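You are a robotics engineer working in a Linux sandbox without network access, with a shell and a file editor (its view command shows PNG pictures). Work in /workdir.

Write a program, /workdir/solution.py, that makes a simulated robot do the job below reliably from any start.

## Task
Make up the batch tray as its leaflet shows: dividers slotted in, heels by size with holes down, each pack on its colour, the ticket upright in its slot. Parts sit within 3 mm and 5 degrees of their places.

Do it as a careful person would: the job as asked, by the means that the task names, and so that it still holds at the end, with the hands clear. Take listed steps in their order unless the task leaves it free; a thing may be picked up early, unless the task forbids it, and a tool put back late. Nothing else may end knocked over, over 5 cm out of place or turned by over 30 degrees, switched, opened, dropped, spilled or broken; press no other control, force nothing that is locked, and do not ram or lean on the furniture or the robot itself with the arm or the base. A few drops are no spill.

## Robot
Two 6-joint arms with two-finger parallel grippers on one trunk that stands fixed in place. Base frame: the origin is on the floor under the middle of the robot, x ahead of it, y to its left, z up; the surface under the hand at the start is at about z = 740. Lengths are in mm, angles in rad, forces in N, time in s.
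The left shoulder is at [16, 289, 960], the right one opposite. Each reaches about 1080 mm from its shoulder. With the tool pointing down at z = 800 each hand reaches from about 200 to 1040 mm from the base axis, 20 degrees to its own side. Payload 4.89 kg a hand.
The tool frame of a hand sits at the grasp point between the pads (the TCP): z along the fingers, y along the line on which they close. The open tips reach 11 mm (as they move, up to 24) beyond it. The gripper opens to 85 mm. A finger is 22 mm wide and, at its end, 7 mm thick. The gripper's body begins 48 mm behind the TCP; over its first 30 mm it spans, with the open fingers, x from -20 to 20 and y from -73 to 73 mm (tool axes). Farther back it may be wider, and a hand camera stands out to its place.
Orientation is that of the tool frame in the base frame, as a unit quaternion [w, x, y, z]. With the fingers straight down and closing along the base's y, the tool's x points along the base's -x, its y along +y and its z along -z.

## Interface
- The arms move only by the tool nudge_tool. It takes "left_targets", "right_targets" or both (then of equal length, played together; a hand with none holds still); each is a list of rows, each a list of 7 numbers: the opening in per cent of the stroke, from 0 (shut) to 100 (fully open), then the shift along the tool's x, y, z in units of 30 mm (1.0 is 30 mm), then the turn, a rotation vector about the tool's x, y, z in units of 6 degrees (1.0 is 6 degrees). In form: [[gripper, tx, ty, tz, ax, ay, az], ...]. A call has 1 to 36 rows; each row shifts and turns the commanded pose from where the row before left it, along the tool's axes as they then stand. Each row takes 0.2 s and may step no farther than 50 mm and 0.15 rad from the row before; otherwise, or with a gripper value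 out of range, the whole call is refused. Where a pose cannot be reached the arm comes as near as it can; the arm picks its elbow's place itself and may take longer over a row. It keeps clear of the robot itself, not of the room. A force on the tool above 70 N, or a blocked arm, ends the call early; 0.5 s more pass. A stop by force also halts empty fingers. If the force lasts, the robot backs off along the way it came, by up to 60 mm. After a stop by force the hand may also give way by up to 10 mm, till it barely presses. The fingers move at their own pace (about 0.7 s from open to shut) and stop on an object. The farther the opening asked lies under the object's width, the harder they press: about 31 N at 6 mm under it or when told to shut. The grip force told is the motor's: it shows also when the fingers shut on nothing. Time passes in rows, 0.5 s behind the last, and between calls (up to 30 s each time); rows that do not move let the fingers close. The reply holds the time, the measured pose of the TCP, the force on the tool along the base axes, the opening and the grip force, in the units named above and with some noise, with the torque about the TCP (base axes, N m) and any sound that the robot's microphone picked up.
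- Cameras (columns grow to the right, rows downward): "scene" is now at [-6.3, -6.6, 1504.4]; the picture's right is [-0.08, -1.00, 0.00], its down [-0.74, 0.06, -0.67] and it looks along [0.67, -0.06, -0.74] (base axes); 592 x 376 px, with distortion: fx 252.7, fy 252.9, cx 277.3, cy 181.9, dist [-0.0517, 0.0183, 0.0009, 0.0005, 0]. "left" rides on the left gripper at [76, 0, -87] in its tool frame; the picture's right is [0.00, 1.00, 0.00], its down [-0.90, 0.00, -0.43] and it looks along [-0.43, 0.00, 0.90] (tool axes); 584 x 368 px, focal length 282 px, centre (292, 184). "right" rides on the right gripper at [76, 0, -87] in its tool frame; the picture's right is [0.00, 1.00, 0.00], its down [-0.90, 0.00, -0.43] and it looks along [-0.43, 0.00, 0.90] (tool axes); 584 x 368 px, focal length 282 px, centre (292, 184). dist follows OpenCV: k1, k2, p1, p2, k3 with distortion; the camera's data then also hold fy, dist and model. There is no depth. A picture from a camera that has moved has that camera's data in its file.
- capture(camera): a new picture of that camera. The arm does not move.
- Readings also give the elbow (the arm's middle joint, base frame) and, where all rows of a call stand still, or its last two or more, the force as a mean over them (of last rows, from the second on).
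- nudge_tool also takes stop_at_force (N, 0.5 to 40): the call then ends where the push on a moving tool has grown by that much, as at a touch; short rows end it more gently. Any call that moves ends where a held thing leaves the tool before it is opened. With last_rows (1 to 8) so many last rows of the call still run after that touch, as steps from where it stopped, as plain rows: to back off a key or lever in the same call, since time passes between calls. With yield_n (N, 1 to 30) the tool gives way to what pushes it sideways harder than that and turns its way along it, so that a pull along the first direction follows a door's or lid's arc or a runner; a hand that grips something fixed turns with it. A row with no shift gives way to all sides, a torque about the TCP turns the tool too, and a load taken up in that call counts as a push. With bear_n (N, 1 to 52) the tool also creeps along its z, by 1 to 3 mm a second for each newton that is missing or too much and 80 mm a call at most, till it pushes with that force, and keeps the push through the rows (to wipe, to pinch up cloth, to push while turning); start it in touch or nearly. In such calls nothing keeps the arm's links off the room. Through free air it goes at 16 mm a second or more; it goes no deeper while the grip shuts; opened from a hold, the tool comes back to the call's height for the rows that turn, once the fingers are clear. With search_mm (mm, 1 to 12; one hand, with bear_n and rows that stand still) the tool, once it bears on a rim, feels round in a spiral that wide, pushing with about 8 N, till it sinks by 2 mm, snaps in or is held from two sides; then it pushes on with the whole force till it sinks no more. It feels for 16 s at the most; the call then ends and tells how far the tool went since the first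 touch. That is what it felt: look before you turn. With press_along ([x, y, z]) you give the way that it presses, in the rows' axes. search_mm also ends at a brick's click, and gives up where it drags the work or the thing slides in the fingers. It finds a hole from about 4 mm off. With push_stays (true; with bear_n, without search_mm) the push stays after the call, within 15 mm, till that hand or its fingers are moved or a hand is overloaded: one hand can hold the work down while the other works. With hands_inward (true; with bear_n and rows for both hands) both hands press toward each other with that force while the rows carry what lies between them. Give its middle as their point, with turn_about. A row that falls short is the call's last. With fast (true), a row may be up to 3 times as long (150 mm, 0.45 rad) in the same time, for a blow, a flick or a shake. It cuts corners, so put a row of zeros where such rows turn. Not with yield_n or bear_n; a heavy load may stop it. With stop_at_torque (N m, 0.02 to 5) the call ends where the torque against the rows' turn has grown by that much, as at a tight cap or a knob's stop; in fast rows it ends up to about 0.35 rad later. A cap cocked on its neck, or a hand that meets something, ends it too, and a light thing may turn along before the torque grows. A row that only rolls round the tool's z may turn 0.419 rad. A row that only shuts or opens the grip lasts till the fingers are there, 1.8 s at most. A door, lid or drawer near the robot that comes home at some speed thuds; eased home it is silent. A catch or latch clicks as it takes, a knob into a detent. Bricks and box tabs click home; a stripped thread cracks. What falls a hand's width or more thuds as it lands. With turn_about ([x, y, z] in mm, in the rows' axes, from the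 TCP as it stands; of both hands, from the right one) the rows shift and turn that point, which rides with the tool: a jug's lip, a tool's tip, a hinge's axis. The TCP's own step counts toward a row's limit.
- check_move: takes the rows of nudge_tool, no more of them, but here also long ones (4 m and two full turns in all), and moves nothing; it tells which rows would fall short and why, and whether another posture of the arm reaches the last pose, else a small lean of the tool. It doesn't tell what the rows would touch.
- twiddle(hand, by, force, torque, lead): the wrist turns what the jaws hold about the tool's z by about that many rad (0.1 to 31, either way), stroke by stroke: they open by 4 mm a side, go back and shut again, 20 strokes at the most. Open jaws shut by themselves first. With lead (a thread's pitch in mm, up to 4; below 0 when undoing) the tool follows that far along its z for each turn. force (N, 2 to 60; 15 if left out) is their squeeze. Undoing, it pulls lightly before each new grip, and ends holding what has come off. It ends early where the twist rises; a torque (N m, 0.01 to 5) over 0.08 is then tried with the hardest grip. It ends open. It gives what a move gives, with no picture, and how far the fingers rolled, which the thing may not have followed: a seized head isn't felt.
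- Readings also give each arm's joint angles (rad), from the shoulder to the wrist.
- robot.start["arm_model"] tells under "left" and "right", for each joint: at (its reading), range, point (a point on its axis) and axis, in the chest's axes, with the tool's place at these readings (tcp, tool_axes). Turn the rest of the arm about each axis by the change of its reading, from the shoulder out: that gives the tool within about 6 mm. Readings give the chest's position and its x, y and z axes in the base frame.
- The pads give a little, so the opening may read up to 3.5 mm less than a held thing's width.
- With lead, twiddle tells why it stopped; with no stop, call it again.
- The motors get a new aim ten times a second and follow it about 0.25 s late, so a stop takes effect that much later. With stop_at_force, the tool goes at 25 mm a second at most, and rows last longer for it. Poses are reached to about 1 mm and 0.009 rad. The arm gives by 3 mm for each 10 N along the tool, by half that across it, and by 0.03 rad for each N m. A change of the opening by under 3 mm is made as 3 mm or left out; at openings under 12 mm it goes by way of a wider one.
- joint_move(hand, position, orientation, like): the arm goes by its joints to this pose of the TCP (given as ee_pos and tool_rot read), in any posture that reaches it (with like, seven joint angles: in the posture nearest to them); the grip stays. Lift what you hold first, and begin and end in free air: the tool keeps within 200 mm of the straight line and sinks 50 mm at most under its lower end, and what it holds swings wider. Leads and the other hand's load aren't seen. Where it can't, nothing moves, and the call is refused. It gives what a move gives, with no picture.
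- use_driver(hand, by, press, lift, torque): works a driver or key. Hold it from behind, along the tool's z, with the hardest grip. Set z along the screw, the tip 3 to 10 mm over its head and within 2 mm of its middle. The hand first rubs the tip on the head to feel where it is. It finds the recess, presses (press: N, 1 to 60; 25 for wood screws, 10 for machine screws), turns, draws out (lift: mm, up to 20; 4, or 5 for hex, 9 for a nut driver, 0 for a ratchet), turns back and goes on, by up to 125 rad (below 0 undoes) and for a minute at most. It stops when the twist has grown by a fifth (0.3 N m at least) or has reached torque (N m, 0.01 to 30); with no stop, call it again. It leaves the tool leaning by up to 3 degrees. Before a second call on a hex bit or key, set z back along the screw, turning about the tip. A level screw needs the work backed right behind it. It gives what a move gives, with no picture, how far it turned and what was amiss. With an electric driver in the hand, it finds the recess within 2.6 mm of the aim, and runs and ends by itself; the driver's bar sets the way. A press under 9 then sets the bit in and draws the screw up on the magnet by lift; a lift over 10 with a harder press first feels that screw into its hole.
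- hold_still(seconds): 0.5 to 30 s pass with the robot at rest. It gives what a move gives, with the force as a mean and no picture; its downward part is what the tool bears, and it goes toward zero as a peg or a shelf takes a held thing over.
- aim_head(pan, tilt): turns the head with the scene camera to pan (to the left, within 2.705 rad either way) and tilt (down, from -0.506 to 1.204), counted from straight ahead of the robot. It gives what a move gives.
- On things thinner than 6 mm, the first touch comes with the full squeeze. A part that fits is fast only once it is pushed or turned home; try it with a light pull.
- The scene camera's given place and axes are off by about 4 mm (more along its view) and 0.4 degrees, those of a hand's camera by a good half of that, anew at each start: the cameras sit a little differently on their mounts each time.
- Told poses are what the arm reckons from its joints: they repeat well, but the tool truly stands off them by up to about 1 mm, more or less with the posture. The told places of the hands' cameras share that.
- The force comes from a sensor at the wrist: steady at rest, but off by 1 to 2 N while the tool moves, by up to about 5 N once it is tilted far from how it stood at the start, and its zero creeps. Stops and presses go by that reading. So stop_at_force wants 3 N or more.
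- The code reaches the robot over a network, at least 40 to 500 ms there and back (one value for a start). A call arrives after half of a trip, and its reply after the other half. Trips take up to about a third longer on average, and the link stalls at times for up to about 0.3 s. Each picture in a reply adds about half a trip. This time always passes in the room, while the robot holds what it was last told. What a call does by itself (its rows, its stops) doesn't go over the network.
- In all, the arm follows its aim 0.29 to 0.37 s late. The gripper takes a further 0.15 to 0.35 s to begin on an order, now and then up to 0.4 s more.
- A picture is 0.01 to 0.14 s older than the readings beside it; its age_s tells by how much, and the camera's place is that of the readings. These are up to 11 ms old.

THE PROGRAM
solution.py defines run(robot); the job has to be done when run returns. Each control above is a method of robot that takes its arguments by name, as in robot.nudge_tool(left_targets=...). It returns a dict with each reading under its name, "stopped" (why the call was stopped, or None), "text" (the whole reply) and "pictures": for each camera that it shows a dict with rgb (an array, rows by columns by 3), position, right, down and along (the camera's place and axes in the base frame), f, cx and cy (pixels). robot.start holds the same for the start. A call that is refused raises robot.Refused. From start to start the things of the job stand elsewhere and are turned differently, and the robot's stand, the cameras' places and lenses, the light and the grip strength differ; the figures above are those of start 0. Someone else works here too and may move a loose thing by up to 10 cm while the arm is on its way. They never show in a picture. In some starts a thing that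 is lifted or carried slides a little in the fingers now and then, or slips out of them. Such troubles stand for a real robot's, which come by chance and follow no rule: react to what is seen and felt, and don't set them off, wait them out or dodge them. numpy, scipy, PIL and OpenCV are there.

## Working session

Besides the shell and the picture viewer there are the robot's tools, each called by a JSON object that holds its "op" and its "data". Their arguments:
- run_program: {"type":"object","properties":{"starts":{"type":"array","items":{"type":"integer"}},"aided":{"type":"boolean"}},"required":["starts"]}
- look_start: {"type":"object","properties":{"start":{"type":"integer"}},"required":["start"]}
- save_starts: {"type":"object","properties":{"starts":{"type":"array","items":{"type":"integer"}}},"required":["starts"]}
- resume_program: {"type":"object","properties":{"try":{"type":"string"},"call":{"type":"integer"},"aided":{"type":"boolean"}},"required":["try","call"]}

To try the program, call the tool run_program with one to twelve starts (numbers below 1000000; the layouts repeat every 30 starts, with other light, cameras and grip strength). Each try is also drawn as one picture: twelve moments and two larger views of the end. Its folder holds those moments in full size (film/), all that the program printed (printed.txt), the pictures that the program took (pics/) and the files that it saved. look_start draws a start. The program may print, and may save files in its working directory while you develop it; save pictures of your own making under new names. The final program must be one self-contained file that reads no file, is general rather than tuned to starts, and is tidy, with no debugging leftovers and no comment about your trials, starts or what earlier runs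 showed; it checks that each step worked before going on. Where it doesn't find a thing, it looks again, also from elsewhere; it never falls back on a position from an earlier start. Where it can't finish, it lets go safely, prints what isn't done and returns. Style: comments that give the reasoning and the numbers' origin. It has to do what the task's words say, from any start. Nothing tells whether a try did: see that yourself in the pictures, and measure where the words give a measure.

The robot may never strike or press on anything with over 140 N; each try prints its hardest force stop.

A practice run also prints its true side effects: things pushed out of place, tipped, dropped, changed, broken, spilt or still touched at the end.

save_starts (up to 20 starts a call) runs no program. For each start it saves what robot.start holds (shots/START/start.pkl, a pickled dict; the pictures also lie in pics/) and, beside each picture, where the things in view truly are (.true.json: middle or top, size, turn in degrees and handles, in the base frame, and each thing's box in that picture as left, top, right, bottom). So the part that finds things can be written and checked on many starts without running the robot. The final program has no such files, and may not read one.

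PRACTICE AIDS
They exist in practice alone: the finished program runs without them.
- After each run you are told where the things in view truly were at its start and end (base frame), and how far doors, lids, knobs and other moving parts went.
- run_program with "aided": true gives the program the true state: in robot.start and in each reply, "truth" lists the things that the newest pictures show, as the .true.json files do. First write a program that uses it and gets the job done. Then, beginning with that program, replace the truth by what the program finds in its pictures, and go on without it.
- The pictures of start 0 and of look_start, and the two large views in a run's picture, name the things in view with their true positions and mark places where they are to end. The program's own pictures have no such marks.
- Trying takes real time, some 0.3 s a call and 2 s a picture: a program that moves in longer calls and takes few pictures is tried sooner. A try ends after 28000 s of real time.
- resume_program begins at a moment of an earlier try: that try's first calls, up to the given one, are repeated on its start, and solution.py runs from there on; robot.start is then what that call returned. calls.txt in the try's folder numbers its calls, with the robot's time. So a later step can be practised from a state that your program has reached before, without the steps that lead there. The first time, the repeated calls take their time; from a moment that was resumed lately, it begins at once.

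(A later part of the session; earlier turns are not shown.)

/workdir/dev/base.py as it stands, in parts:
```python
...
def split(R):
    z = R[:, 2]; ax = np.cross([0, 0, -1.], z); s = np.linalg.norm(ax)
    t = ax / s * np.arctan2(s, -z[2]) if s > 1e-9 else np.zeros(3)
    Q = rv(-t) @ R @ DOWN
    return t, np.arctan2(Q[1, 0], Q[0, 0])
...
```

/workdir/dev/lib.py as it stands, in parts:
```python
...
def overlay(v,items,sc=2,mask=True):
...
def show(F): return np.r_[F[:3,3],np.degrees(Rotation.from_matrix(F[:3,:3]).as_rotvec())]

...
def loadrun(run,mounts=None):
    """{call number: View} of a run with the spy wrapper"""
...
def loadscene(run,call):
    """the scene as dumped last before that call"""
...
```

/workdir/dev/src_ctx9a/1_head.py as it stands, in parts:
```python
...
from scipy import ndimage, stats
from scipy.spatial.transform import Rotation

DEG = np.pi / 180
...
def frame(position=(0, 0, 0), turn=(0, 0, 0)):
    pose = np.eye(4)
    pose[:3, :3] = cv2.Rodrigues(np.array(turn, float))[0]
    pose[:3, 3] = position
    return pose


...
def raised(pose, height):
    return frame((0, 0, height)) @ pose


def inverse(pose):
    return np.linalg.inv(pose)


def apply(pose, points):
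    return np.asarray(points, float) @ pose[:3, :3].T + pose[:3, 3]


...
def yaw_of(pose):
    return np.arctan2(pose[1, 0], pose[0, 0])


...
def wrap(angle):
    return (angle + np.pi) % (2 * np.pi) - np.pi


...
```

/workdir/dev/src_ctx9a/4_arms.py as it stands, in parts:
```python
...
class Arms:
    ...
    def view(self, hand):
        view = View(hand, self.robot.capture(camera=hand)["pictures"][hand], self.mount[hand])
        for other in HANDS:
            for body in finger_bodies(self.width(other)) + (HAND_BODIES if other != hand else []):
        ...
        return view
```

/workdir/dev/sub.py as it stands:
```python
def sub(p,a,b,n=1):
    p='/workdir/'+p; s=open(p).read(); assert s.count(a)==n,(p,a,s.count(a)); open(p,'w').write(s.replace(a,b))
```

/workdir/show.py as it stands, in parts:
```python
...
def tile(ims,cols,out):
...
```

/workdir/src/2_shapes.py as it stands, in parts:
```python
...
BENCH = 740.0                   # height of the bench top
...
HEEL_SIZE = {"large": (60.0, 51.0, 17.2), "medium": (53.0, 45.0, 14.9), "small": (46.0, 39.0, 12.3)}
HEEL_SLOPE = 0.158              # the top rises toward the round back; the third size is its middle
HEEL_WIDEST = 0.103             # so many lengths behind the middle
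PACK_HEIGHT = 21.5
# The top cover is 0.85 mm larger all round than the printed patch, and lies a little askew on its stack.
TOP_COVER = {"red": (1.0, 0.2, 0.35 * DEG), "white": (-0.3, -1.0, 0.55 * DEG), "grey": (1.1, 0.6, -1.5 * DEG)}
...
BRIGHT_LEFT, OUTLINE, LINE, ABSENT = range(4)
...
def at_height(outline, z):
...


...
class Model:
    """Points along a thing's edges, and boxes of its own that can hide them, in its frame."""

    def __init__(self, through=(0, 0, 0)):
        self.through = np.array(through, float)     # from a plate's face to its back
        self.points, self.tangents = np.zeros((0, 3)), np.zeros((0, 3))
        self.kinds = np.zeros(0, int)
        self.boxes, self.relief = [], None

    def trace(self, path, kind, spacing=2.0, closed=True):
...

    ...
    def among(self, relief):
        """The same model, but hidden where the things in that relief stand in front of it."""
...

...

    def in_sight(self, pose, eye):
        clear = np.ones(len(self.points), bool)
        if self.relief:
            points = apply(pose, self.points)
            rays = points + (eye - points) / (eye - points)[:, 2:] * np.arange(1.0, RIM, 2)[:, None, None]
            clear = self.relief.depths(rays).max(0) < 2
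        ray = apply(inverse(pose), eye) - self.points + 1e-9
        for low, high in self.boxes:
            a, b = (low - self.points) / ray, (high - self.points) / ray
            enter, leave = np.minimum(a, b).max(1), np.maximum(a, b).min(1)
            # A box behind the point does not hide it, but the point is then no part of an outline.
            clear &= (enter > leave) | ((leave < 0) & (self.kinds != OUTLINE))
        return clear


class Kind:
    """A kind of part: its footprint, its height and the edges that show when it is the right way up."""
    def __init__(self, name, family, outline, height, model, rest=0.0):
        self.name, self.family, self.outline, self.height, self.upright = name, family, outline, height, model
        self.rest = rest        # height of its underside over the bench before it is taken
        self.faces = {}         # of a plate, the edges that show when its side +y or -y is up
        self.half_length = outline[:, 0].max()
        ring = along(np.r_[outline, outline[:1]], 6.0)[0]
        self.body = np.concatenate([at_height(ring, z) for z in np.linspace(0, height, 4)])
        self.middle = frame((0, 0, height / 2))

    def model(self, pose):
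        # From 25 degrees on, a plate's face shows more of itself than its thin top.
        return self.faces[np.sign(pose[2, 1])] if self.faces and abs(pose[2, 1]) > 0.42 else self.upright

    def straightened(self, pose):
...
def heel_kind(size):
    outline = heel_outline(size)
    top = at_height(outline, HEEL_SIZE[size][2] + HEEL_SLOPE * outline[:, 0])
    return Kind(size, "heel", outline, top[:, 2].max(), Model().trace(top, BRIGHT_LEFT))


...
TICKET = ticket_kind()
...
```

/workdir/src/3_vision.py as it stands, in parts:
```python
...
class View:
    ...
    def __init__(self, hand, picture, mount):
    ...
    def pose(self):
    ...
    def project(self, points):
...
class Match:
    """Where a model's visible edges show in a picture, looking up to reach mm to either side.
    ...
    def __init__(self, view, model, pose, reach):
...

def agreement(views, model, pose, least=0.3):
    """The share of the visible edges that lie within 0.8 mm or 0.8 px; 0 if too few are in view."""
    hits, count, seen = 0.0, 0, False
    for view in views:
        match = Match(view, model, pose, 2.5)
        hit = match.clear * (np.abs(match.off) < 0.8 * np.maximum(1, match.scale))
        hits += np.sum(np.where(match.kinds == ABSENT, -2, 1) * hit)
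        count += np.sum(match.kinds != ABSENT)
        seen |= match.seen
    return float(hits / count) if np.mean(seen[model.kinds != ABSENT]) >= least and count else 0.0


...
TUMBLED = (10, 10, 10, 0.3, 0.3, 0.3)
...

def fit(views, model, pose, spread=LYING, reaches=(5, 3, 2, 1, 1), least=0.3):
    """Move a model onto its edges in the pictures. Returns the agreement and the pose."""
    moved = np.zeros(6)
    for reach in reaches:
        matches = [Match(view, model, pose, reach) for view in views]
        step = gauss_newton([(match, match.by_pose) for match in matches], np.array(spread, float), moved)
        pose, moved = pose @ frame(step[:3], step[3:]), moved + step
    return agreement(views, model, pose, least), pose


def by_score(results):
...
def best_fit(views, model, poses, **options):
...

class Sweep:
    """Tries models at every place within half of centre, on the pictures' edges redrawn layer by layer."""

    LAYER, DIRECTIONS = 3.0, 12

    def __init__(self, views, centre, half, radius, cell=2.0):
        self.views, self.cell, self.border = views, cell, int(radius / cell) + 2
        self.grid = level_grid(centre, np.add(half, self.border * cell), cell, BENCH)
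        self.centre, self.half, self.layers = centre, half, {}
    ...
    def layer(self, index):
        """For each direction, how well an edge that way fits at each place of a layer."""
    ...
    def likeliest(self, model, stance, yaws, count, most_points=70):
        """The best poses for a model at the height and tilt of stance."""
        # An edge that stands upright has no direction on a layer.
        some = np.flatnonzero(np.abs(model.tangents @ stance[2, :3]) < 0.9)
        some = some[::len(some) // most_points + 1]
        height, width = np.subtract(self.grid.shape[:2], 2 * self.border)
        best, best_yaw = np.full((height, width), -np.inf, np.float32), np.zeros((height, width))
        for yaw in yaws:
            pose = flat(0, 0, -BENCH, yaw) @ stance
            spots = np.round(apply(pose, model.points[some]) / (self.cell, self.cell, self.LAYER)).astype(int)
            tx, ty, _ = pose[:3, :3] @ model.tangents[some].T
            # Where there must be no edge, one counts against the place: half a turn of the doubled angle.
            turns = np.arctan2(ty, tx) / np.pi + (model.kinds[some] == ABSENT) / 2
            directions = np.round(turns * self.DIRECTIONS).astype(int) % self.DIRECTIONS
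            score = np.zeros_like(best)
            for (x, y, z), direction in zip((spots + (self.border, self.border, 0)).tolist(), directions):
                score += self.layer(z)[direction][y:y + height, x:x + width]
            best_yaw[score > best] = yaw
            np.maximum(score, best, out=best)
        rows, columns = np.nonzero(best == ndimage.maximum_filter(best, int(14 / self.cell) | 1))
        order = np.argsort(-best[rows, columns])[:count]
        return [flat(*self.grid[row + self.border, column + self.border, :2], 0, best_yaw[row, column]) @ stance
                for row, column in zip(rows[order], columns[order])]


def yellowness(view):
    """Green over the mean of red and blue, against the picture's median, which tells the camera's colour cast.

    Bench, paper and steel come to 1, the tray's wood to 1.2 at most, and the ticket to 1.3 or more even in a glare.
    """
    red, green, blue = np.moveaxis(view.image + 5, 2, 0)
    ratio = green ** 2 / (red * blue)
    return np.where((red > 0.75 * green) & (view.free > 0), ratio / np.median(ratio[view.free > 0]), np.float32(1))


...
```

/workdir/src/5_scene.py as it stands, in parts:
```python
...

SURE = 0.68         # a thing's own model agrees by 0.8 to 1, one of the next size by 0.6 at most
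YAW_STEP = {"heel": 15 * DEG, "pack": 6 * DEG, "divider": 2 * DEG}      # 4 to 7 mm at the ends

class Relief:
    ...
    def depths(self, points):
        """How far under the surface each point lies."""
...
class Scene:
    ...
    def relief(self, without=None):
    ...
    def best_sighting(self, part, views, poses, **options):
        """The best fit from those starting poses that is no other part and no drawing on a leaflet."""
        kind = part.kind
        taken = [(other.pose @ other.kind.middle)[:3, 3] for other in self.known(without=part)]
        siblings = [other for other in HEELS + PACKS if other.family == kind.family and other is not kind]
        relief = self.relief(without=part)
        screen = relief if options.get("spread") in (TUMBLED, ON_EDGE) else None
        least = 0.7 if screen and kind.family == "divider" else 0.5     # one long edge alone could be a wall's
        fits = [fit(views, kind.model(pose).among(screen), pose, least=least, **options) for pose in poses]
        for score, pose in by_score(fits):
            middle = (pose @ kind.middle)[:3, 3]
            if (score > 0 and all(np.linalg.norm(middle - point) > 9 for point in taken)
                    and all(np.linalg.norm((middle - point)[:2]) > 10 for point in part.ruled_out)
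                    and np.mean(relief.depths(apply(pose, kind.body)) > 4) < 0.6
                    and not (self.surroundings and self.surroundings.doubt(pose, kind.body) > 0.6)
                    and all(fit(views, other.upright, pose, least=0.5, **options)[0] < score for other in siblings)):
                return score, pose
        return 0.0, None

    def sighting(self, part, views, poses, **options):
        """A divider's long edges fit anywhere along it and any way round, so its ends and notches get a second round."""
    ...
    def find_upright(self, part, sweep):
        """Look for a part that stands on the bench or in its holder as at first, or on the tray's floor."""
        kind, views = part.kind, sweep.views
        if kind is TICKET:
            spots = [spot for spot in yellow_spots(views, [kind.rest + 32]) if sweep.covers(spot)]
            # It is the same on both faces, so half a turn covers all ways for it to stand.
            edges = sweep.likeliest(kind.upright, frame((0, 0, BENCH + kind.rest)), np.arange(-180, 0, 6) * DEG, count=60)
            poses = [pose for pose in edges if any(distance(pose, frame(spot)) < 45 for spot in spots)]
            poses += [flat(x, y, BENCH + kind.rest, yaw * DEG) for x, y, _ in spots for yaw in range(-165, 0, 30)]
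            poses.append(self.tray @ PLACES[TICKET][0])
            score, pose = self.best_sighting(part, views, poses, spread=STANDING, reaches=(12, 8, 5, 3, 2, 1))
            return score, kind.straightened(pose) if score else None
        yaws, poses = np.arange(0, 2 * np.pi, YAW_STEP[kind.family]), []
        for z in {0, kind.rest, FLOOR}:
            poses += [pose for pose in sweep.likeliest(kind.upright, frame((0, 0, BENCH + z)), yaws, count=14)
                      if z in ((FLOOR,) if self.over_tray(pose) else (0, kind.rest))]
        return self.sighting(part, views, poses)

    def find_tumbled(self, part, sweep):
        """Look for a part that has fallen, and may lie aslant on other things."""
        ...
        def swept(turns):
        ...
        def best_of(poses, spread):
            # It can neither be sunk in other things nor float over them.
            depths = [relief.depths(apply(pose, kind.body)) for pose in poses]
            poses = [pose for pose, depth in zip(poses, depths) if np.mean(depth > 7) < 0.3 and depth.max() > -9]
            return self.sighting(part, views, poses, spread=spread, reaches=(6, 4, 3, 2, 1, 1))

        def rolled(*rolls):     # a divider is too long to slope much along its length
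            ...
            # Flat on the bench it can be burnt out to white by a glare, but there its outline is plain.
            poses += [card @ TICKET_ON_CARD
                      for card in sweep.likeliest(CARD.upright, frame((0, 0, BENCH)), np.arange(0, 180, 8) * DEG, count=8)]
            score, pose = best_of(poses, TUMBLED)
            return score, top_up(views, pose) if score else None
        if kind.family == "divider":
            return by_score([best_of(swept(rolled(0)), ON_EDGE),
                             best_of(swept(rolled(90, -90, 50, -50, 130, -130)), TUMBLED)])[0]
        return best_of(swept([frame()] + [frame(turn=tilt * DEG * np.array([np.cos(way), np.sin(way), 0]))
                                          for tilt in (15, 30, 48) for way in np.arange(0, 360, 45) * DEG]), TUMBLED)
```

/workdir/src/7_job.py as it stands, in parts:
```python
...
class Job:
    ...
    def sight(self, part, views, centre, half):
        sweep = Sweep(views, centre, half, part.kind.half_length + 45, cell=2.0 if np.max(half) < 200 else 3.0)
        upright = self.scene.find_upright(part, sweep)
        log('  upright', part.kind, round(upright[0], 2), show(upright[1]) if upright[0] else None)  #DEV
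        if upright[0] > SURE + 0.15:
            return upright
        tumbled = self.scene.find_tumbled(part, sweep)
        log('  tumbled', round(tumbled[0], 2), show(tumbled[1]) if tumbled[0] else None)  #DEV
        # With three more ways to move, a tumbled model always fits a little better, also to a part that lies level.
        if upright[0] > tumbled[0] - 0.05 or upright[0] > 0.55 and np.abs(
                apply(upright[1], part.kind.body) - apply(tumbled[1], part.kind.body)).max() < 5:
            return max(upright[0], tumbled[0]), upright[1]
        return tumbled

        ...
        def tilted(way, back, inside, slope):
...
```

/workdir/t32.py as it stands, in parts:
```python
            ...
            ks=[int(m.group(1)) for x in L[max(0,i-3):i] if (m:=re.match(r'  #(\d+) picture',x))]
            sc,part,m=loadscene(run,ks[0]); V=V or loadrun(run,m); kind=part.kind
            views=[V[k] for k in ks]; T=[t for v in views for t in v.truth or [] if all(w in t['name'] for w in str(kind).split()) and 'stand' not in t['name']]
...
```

View /workdir/v/a.png

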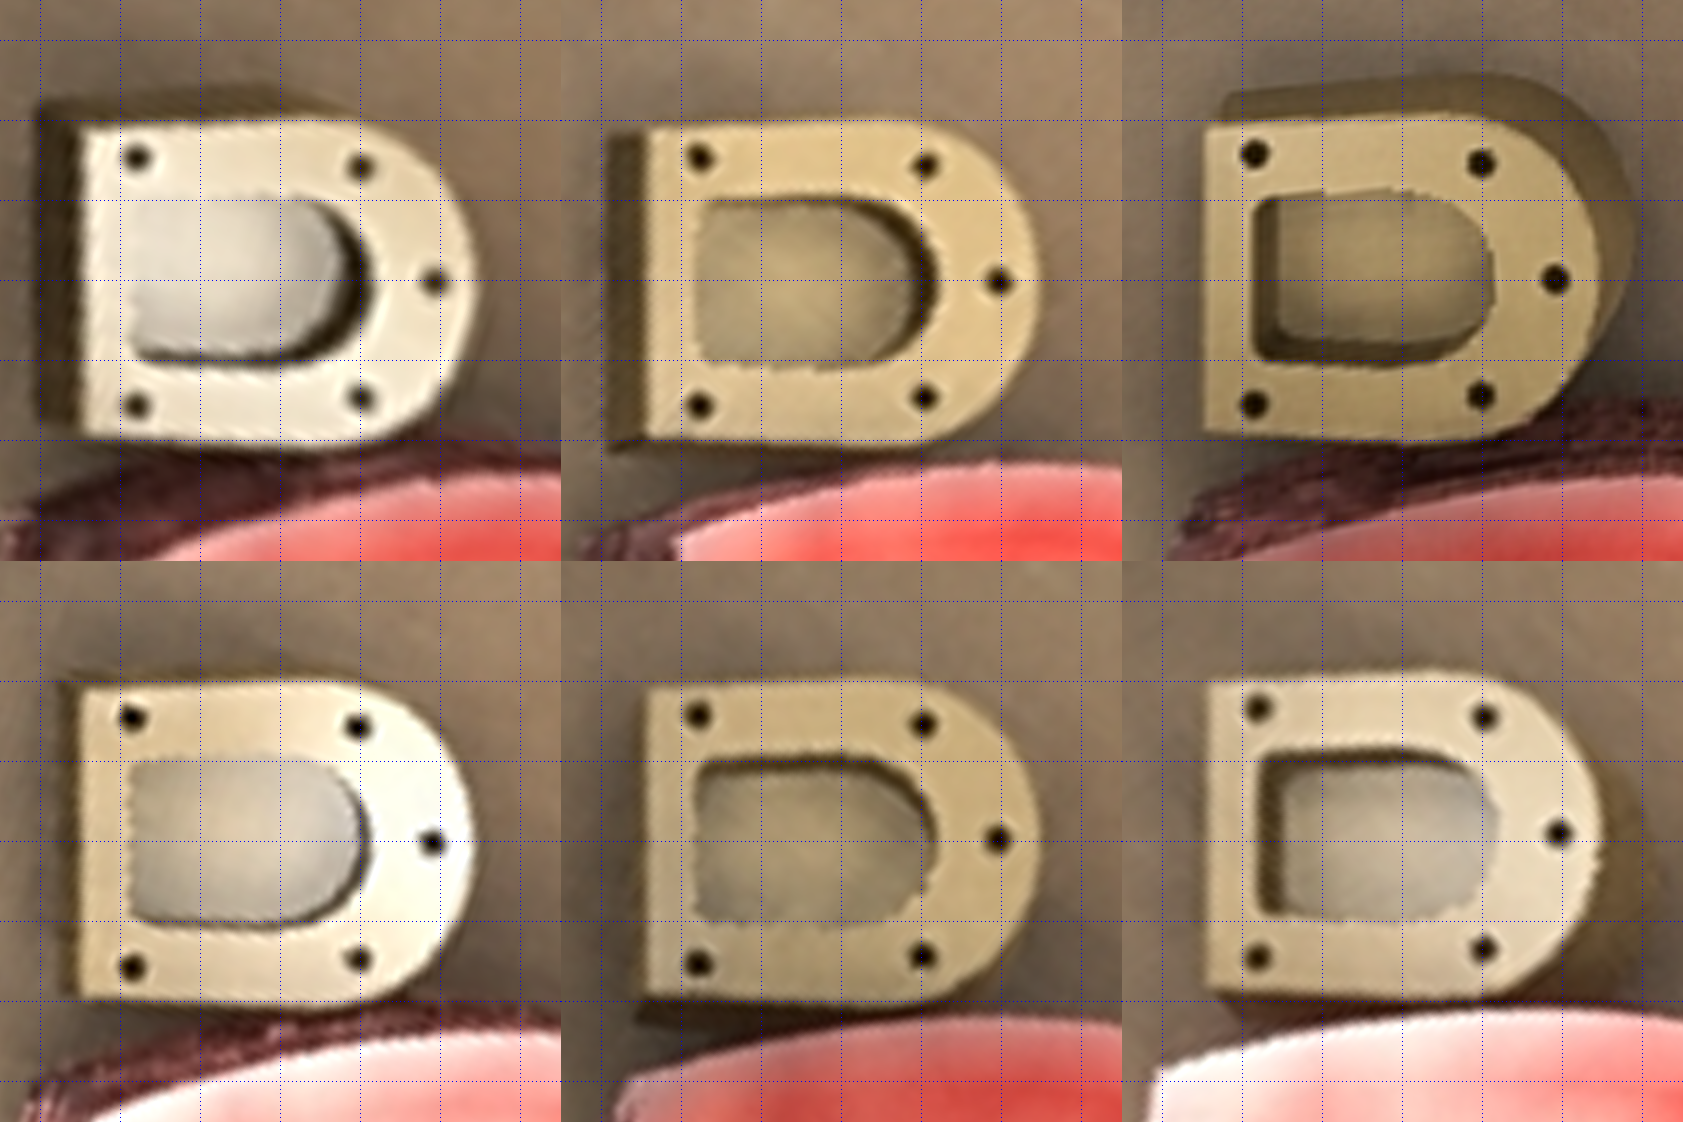

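```bash
cd /workdir && python3 - <<'E'
exec(open('dev/sub.py').read())
sub('src/1_head.py','from scipy.spatial.transform import Rotation','from scipy.spatial import ConvexHull\nfrom scipy.spatial.transform import Rotation')
sub('src/2_shapes.py','''HEEL_WIDEST = 0.103             # so many lengths behind the middle
''','''HEEL_WIDEST = 0.103             # so many lengths behind the middle
HEEL_TAPER = 0.92               # the size of the underside, which has the holes, against that of the top
''')
sub('src/2_shapes.py','''    def __init__(self, through=(0, 0, 0)):
        self.through = np.array(through, float)     # from a plate's face to its back
''','''    def __init__(self, through=(0, 0, 0), solid=None):
        self.through = np.array(through, float)     # from a plate's face to its back
        self.planes = None if solid is None else ConvexHull(solid).equations
''')
sub('src/2_shapes.py','''    def in_sight(self, pose, eye):
        clear = np.ones(len(self.points), bool)
''','''    def facing(self, pose, eye):
        """On a solid, an edge shows where a face beside it is turned to the eye by 6 degrees or more."""
        if self.planes is None:
            return np.ones(len(self.points), bool)
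        ray = apply(inverse(pose), eye) - self.points
        nearer = self.points + ray / np.linalg.norm(ray, axis=1)[:, None]
        return (nearer @ self.planes[:, :3].T + self.planes[:, 3]).max(1) > np.sin(6 * DEG)

    def in_sight(self, pose, eye):
        clear = self.facing(pose, eye)
''')
sub('src/2_shapes.py','''        self.faces = {}         # of a plate, the edges that show when its side +y or -y is up
''','''        self.faces = {}         # of a plate, the edges that show when its side +y or -y is up
        self.all_round = None   # of a heel, the edges on all its sides, for when it has turned over
''')
sub('src/2_shapes.py','''    def model(self, pose):
''','''    def model(self, pose):
        if self.all_round and pose[2, 2] < np.cos(58 * DEG):
            return self.all_round
''')
sub('src/2_shapes.py','''    return Kind(size, "heel", outline, top[:, 2].max(), Model().trace(top, BRIGHT_LEFT))
''','''    kind = Kind(size, "heel", outline, top[:, 2].max(), Model().trace(top, BRIGHT_LEFT))
    underside = at_height(HEEL_TAPER * outline, 0)
    hollow = at_height(outline * (0.57, 0.485) - (0.064 * HEEL_SIZE[size][0], 0), 0)
    kind.all_round = Model(solid=np.r_[top, underside])
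    for ring in (top, underside, hollow):
        kind.all_round.trace(ring, OUTLINE)
    for corner in (0, -1):
        kind.all_round.trace([top[corner], underside[corner]], OUTLINE, closed=False)
    return kind
''')
sub('src/3_vision.py','''        some = np.flatnonzero(np.abs(model.tangents @ stance[2, :3]) < 0.9)
''','''        some = np.flatnonzero((np.abs(model.tangents @ stance[2, :3]) < 0.9) & model.facing(stance, raised(stance, 400)[:3, 3]))
''')
sub('src/5_scene.py','''        if kind is TICKET:
            poses = yellow_cards''','''        def tilted(*tilts):     # some 25 degrees apart
            return [frame(turn=tilt * DEG * np.array([np.cos(way), np.sin(way), 0])) for tilt in tilts
                    for way in np.linspace(0, 2 * np.pi, 1 if tilt == 0 else 16 if 50 < tilt < 140 else 8, endpoint=False)]

        if kind is TICKET:
            poses = yellow_cards''')
sub('src/5_scene.py','''        return best_of(swept([frame()] + [frame(turn=tilt * DEG * np.array([np.cos(way), np.sin(way), 0]))
                                          for tilt in (15, 30, 48) for way in np.arange(0, 360, 45) * DEG]), TUMBLED)
''','''        found = [best_of(swept(tilted(0, 15, 30, 48)), TUMBLED)]
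        if kind.all_round and found[0][0] < CERTAIN:
            found.append(best_of(swept(tilted(66, 84, 104, 126, 148, 171)), TUMBLED))
        return by_score(found)[0]
''')
sub('src/5_scene.py','''SURE = 0.68         # a thing's own model agrees by 0.8 to 1, one of the next size by 0.6 at most
''','''SURE, CERTAIN = 0.68, 0.83      # a thing's own model agrees by 0.8 to 1, one of the next size by 0.6 at most
''')
sub('src/7_job.py','SURE + 0.15','CERTAIN')
sub('src/5_scene.py','fit(views, other.upright, pose, least=0.5, **options)','fit(views, other.model(pose).among(screen), pose, least=0.5, **options)')
E
./build.sh; sed -i 's/            sc,part,m=loadscene(run,ks\[0\]);/            if os.environ.get("K") and ks[0] not in eval(os.environ["K"]): continue\n            sc,part,m=loadscene(run,ks[0]);/' t32.py; (K='[177]' python3 t32.py '035*144' & K='[220]' python3 t32.py '035*145'; K='[157]' python3 t32.py '035*146'; wait)
```

```text
2260 solution.py
035_start144 177 medium heel 0.73 d 276.3 tilt 108/171  false 0.70 [-231.  -11.   -1.   13.   -2. -152.] 23s
035_start145 220 medium heel 0.61 d 103.4 tilt 51/0  false 0.60 [ 105.   39.   23.    1.  144. -108.] 23s
035_start146 157 medium heel 0.74 d 0.9 tilt 149/148  false 0.59 [-126.  -30.   52.  -79.   80.   63.] 26s
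```

```bash
cd /workdir && cat > t34.py <<'E'
# best fit near the truth by brute force, and what the search gives
exec(open('dev/lib.py').read())
rows=[]
for a in sys.argv[1:]:
    r,ks=a.split(':'); run=glob.glob('runs/'+r)[0]; ks=[int(k) for k in ks.split(',')]
    sc,part,m=loadscene(run,ks[0]); V=loadrun(run,m); views=[V[k] for k in ks]; kind=part.kind; relief=sc.relief(without=part)
    T=[t for v in views for t in v.truth if all(w in t['name'] for w in str(kind).split())]
    t=min(T,key=lambda t:np.linalg.norm(t['centre'][:2]-part.near[:2])); print(t,part.near)
    R=Rotation.random(6000,random_state=1); R=[r for r in R if abs(np.degrees(np.arccos(r.as_matrix()[2,2]))-t['tilt'])<10 and abs(wrap(yaw_of(r.as_matrix())-t['yaw']*DEG))<.3][:60]
    P=[frame(t['centre'],r.as_rotvec())@inverse(kind.middle) for r in R]
    M=kind.all_round.among(relief)
    s,q=best_fit(views,M,P,spread=TUMBLED,reaches=(6,4,3,2,1,1)); print('near truth',s,show(q@kind.middle),[round(agreement([v],M,q),2) for v in views])
    s2,q2=sc.find_tumbled(part,Sweep(views,part.near[:2],130,kind.half_length+45)); print('search',s2,show(q2@kind.middle),[Match(v,M,q2,2.5).seen.sum() for v in views])
    ims=[]
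    for p in (q,q2):
      for v in views:
        u=v.project((p@kind.middle)[:3,3])[0]
        ims.append(cv2.getRectSubPix(overlay(v,[(kind.model(p).among(relief),p)],sc=4),(330,330),tuple(map(float,u*4))))
    rows.append(np.hstack(ims))
cv2.imwrite('v/a.png',np.vstack(rows))
E
python3 t34.py '035*144:177,179,181' '035*145:220,222,224' '035*146:157,159,161'
```

```text
{'name': 'medium bare heel', 'centre': [818.0, -179.0, 745.0], 'size': [53.0, 45.0, 19.0], 'yaw': -55.0, 'tilt': 171, 'foot_top_z': [732.0, 759.0]} [784.8 -64.5 807.8]
near truth 0.7421586209471774 [ 817.68 -179.87  744.31  157.66  -80.26   17.69] [0.67, 0.8, 0.77]
search 0.7282824640202782 [653.32  40.58 776.68   5.94 108.64  17.17] [np.int64(0), np.int64(0), np.int64(184)]
{'name': 'medium bare heel', 'centre': [746.0, -210.0, 767.0], 'size': [53.0, 45.0, 19.0], 'yaw': -65.0, 'tilt': 83, 'foot_top_z': [743.0, 792.0]} [ 725.5 -170.2  808.3]
near truth 0.5608064310481915 [ 746.85 -210.75  767.28  -74.7    44.35  -54.47] [0.56, 0.57, 0.55]
search 0.6086148364525853 [ 636.77  -32.14  777.61   -6.84  -65.75 -131.27] [np.int64(0), np.int64(173), np.int64(116)]
{'name': 'medium bare heel', 'centre': [735.0, -87.0, 759.0], 'size': [53.0, 45.0, 19.0], 'yaw': -78.0, 'tilt': 148, 'foot_top_z': [732.0, 785.0]} [699.9  -8.8 808.8]
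near truth 0.7503050242334941 [735.32 -87.48 758.24 110.47 -98.53   4.62] [0.78, 0.71, 0.77]
search 0.7392347438616541 [ 735.13  -87.49  758.29  110.27 -100.11    3.08] [np.int64(157), np.int64(169), np.int64(203)]
```

View /workdir/v/a.png

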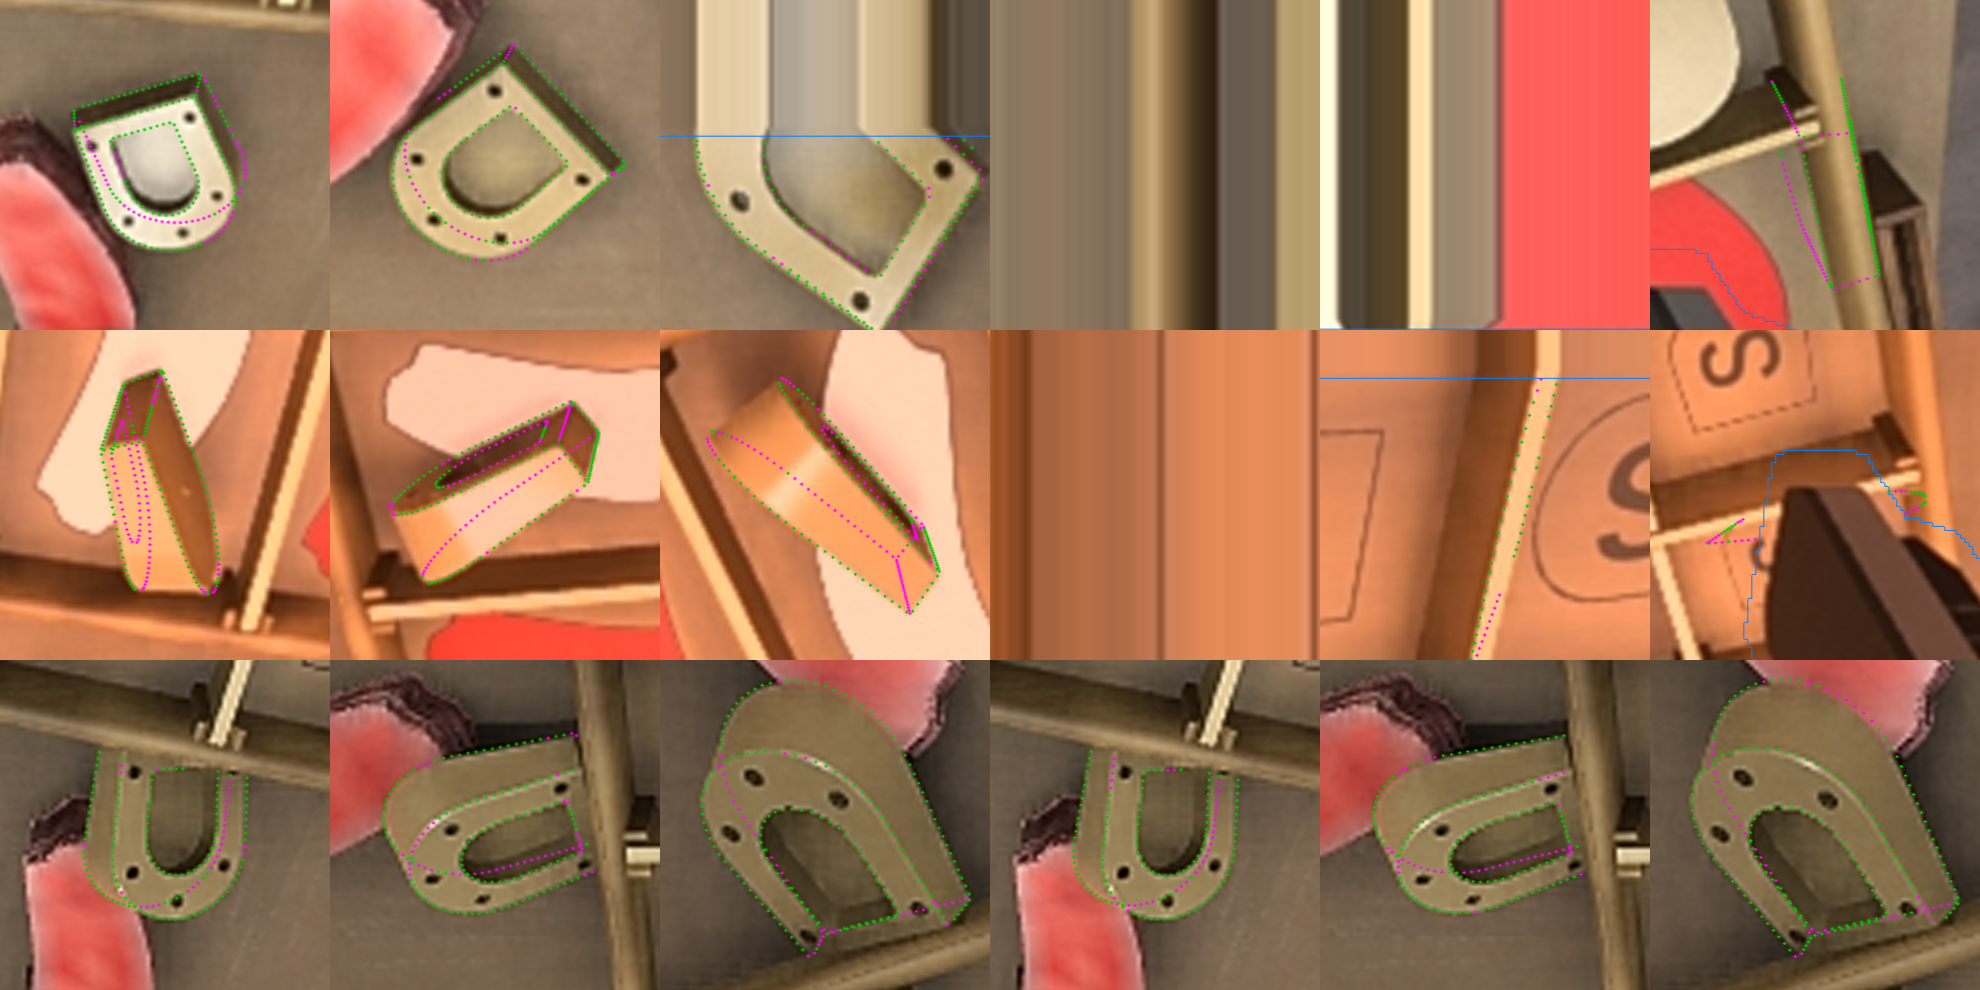

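```bash
cd /workdir && python3 - <<'E'
exec(open('dev/sub.py').read())
sub('src/2_shapes.py','clear = self.relief.depths(rays).max(0) < 2','clear &= self.relief.depths(rays).max(0) < 2')
sub('src/3_vision.py','''def agreement(views, model, pose, least=0.3):
    """The share of the visible edges that lie within 0.8 mm or 0.8 px; 0 if too few are in view."""
    hits, count, seen = 0.0, 0, False
''','''def agreement(views, model, pose, least=0.3, times=1):
    """The share of the visible edges that lie within 0.8 mm or 0.8 px; 0 unless least of them are seen so many times."""
    hits, count, seen = 0.0, 0, 0
''')
sub('src/3_vision.py','seen |= match.seen','seen = seen + match.seen')
sub('src/3_vision.py','np.mean(seen[model.kinds != ABSENT]) >= least','np.mean(seen[model.kinds != ABSENT] >= times) >= least')
sub('src/3_vision.py','reaches=(5, 3, 2, 1, 1), least=0.3):','reaches=(5, 3, 2, 1, 1), **in_view):')
sub('src/3_vision.py','agreement(views, model, pose, least), pose','agreement(views, model, pose, **in_view), pose')
sub('src/5_scene.py','''        least = 0.7 if screen and kind.family == "divider" else 0.5     # one long edge alone could be a wall's
        fits = [fit(views, kind.model(pose).among(screen), pose, least=least, **options) for pose in poses]
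''','''        options = {"least": 0.5, **options}
        fits = [fit(views, kind.model(pose).among(screen), pose, **options) for pose in poses]
''')
sub('src/5_scene.py','other.model(pose).among(screen), pose, least=0.5, **options','other.model(pose).among(screen), pose, **options')
sub('src/5_scene.py','''            return self.sighting(part, views, poses, spread=spread, reaches=(6, 4, 3, 2, 1, 1))
''','''            # One picture, or one long edge, can be matched by a piece of wall. The ticket has its colour to tell it.
            return self.sighting(part, views, poses, spread=spread, reaches=(6, 4, 3, 2, 1, 1),
                                 least=0.7 if kind.family == "divider" else 0.5, times=1 if kind is TICKET else 2)
''')
E
./build.sh; (K='[177]' python3 t32.py '035*144' & K='[220]' python3 t32.py '035*145'; K='[157]' python3 t32.py '035*146'; wait)
```

```text
2262 solution.py
035_start144 177 medium heel 0.70 d 5.0 tilt 10/171  false 0.51 [ 30.  68.  37.   3. -41.   1.] 19s
035_start145 220 medium heel 0.53 d 105.1 tilt 47/83  false 0.52 [ -37.   36.   16.  -23.  -63. -140.] 19s
035_start146 157 medium heel 0.89 d 0.9 tilt 150/148  false 0.49 [-121.   80.   33.   -4.   15.   -1.] 23s
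```

```bash
cd /workdir && python3 - <<'E'
exec(open('dev/sub.py').read())
sub('src/2_shapes.py','''    underside = at_height(HEEL_TAPER''','''    kind.body[:, 2] *= (HEEL_SIZE[size][2] + HEEL_SLOPE * kind.body[:, 0]) / kind.height
    underside = at_height(HEEL_TAPER''')
E
cat > t35.py <<'E'
exec(open('dev/lib.py').read())
import inspect
src=open('src/3_vision.py').read()
for a in sys.argv[1:]:
    r,ks=a.split(':'); run=glob.glob('runs/'+r)[0]; ks=[int(k) for k in ks.split(',')]
    sc,part,m=loadscene(run,ks[0]); V=loadrun(run,m); views=[V[k] for k in ks]; kind=part.kind; relief=sc.relief(without=part)
    T=[t for v in views for t in v.truth if all(w in t['name'] for w in str(kind).split())]
    t=min(T,key=lambda t:np.linalg.norm(t['centre'][:2]-part.near[:2]))
    turns=[(tilt,frame(turn=tilt * DEG * np.array([np.cos(way), np.sin(way), 0]))) for tilt in (66, 84, 104, 126, 148, 171) for way in np.linspace(0, 2 * np.pi, 16 if 50 < tilt < 140 else 8, endpoint=False) if abs(tilt-t['tilt'])<25]
    for lim in (0.9,0.6,0.4):
        exec(src[src.index('class Sweep'):src.index('def yellowness')].replace('< 0.9','< %g'%lim))
        sw=Sweep(views,part.near[:2],130,kind.half_length+45); good=[]
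        for (tilt,turn),h in itertools.product(turns,(1,6,10,19)):
            st=turn@inverse(kind.middle); st=raised(st,BENCH+h-apply(st,kind.body)[:,2].min())
            for i,p in enumerate(sw.likeliest(kind.model(turn),st,np.arange(0,360,15)*DEG,count=20,most_points=45)):
                if np.linalg.norm((p@kind.middle)[:3,3]-t['centre'])<15:
                    s,q=fit(views,kind.model(p).among(relief),p,spread=TUMBLED,reaches=(6,4,3,2,1,1))
                    if s>.68: good.append((i,tilt,h,round(s,2)))
        print(a,lim,sorted(good))
E
python3 t35.py '035*144:177,179,181' '035*145:220,222,224' '035*146:157,159,161'
```

```text
035*144:177,179,181 0.9 [(0, 171, 1, 0.82), (0, 171, 1, 0.89), (0, 171, 1, 0.9), (0, 171, 1, 0.9), (0, 171, 6, 0.81)]
035*144:177,179,181 0.6 [(0, 171, 1, 0.82), (0, 171, 1, 0.89), (0, 171, 1, 0.9), (0, 171, 1, 0.9), (0, 171, 6, 0.81)]
035*144:177,179,181 0.4 [(0, 171, 1, 0.82), (0, 171, 1, 0.89), (0, 171, 1, 0.9), (0, 171, 1, 0.9), (0, 171, 6, 0.81)]
035*145:220,222,224 0.9 []
035*145:220,222,224 0.6 [(5, 84, 1, 0.75), (11, 84, 6, 0.75)]
035*145:220,222,224 0.4 [(0, 84, 1, 0.75), (1, 84, 6, 0.75)]
035*146:157,159,161 0.9 [(0, 148, 1, 0.76), (0, 148, 1, 0.88), (0, 148, 6, 0.89), (0, 148, 10, 0.72), (0, 148, 10, 0.84), (0, 171, 10, 0.78), (1, 171, 6, 0.72)]
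035*146:157,159,161 0.6 [(0, 148, 1, 0.76), (0, 148, 1, 0.88), (0, 148, 6, 0.89), (0, 148, 10, 0.72), (0, 171, 10, 0.78), (1, 171, 6, 0.72), (2, 148, 10, 0.88)]
035*146:157,159,161 0.4 [(0, 171, 10, 0.78), (1, 148, 1, 0.89), (1, 171, 6, 0.72), (2, 148, 1, 0.88), (2, 148, 6, 0.89), (5, 148, 6, 0.89), (10, 148, 10, 0.84)]
```

```bash
cd /workdir && python3 - <<'E'
exec(open('dev/sub.py').read())
sub('src/3_vision.py','''        # An edge that stands upright has no direction on a layer.
''','''        # On a layer, a steep edge runs another way in each picture.
''')
sub('src/3_vision.py','stance[2, :3]) < 0.9)','stance[2, :3]) < 0.45)')
E
python3 t34.py '035*144:177,179,181' '035*145:220,222,224' '035*146:157,159,161'
```

```text
{'name': 'medium bare heel', 'centre': [818.0, -179.0, 745.0], 'size': [53.0, 45.0, 19.0], 'yaw': -55.0, 'tilt': 171, 'foot_top_z': [732.0, 759.0]} [784.8 -64.5 807.8]
near truth 0.9051321826992939 [ 816.92 -179.97  744.22  154.86  -80.98   12.6 ] [0.93, 0.93, 0.8]
search 0.9029588920671837 [ 816.85 -179.97  744.26  154.72  -80.94   12.28] [np.int64(178), np.int64(171), np.int64(94)]
{'name': 'medium bare heel', 'centre': [746.0, -210.0, 767.0], 'size': [53.0, 45.0, 19.0], 'yaw': -65.0, 'tilt': 83, 'foot_top_z': [743.0, 792.0]} [ 725.5 -170.2  808.3]
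near truth 0.7497642225320641 [ 746.84 -210.76  767.22  -74.78   44.42  -54.52] [0.86, 0.68, 0.73]
search 0.7460632832913563 [ 746.85 -210.77  767.23  -74.77   44.39  -54.5 ] [np.int64(139), np.int64(182), np.int64(143)]
{'name': 'medium bare heel', 'centre': [735.0, -87.0, 759.0], 'size': [53.0, 45.0, 19.0], 'yaw': -78.0, 'tilt': 148, 'foot_top_z': [732.0, 785.0]} [699.9  -8.8 808.8]
near truth 0.8750851697568754 [735.2  -87.3  758.32 112.83 -97.15   0.95] [0.88, 0.84, 0.9]
search 0.8793349271115748 [735.26 -87.29 758.23 113.34 -97.92   1.21] [np.int64(121), np.int64(140), np.int64(151)]
```

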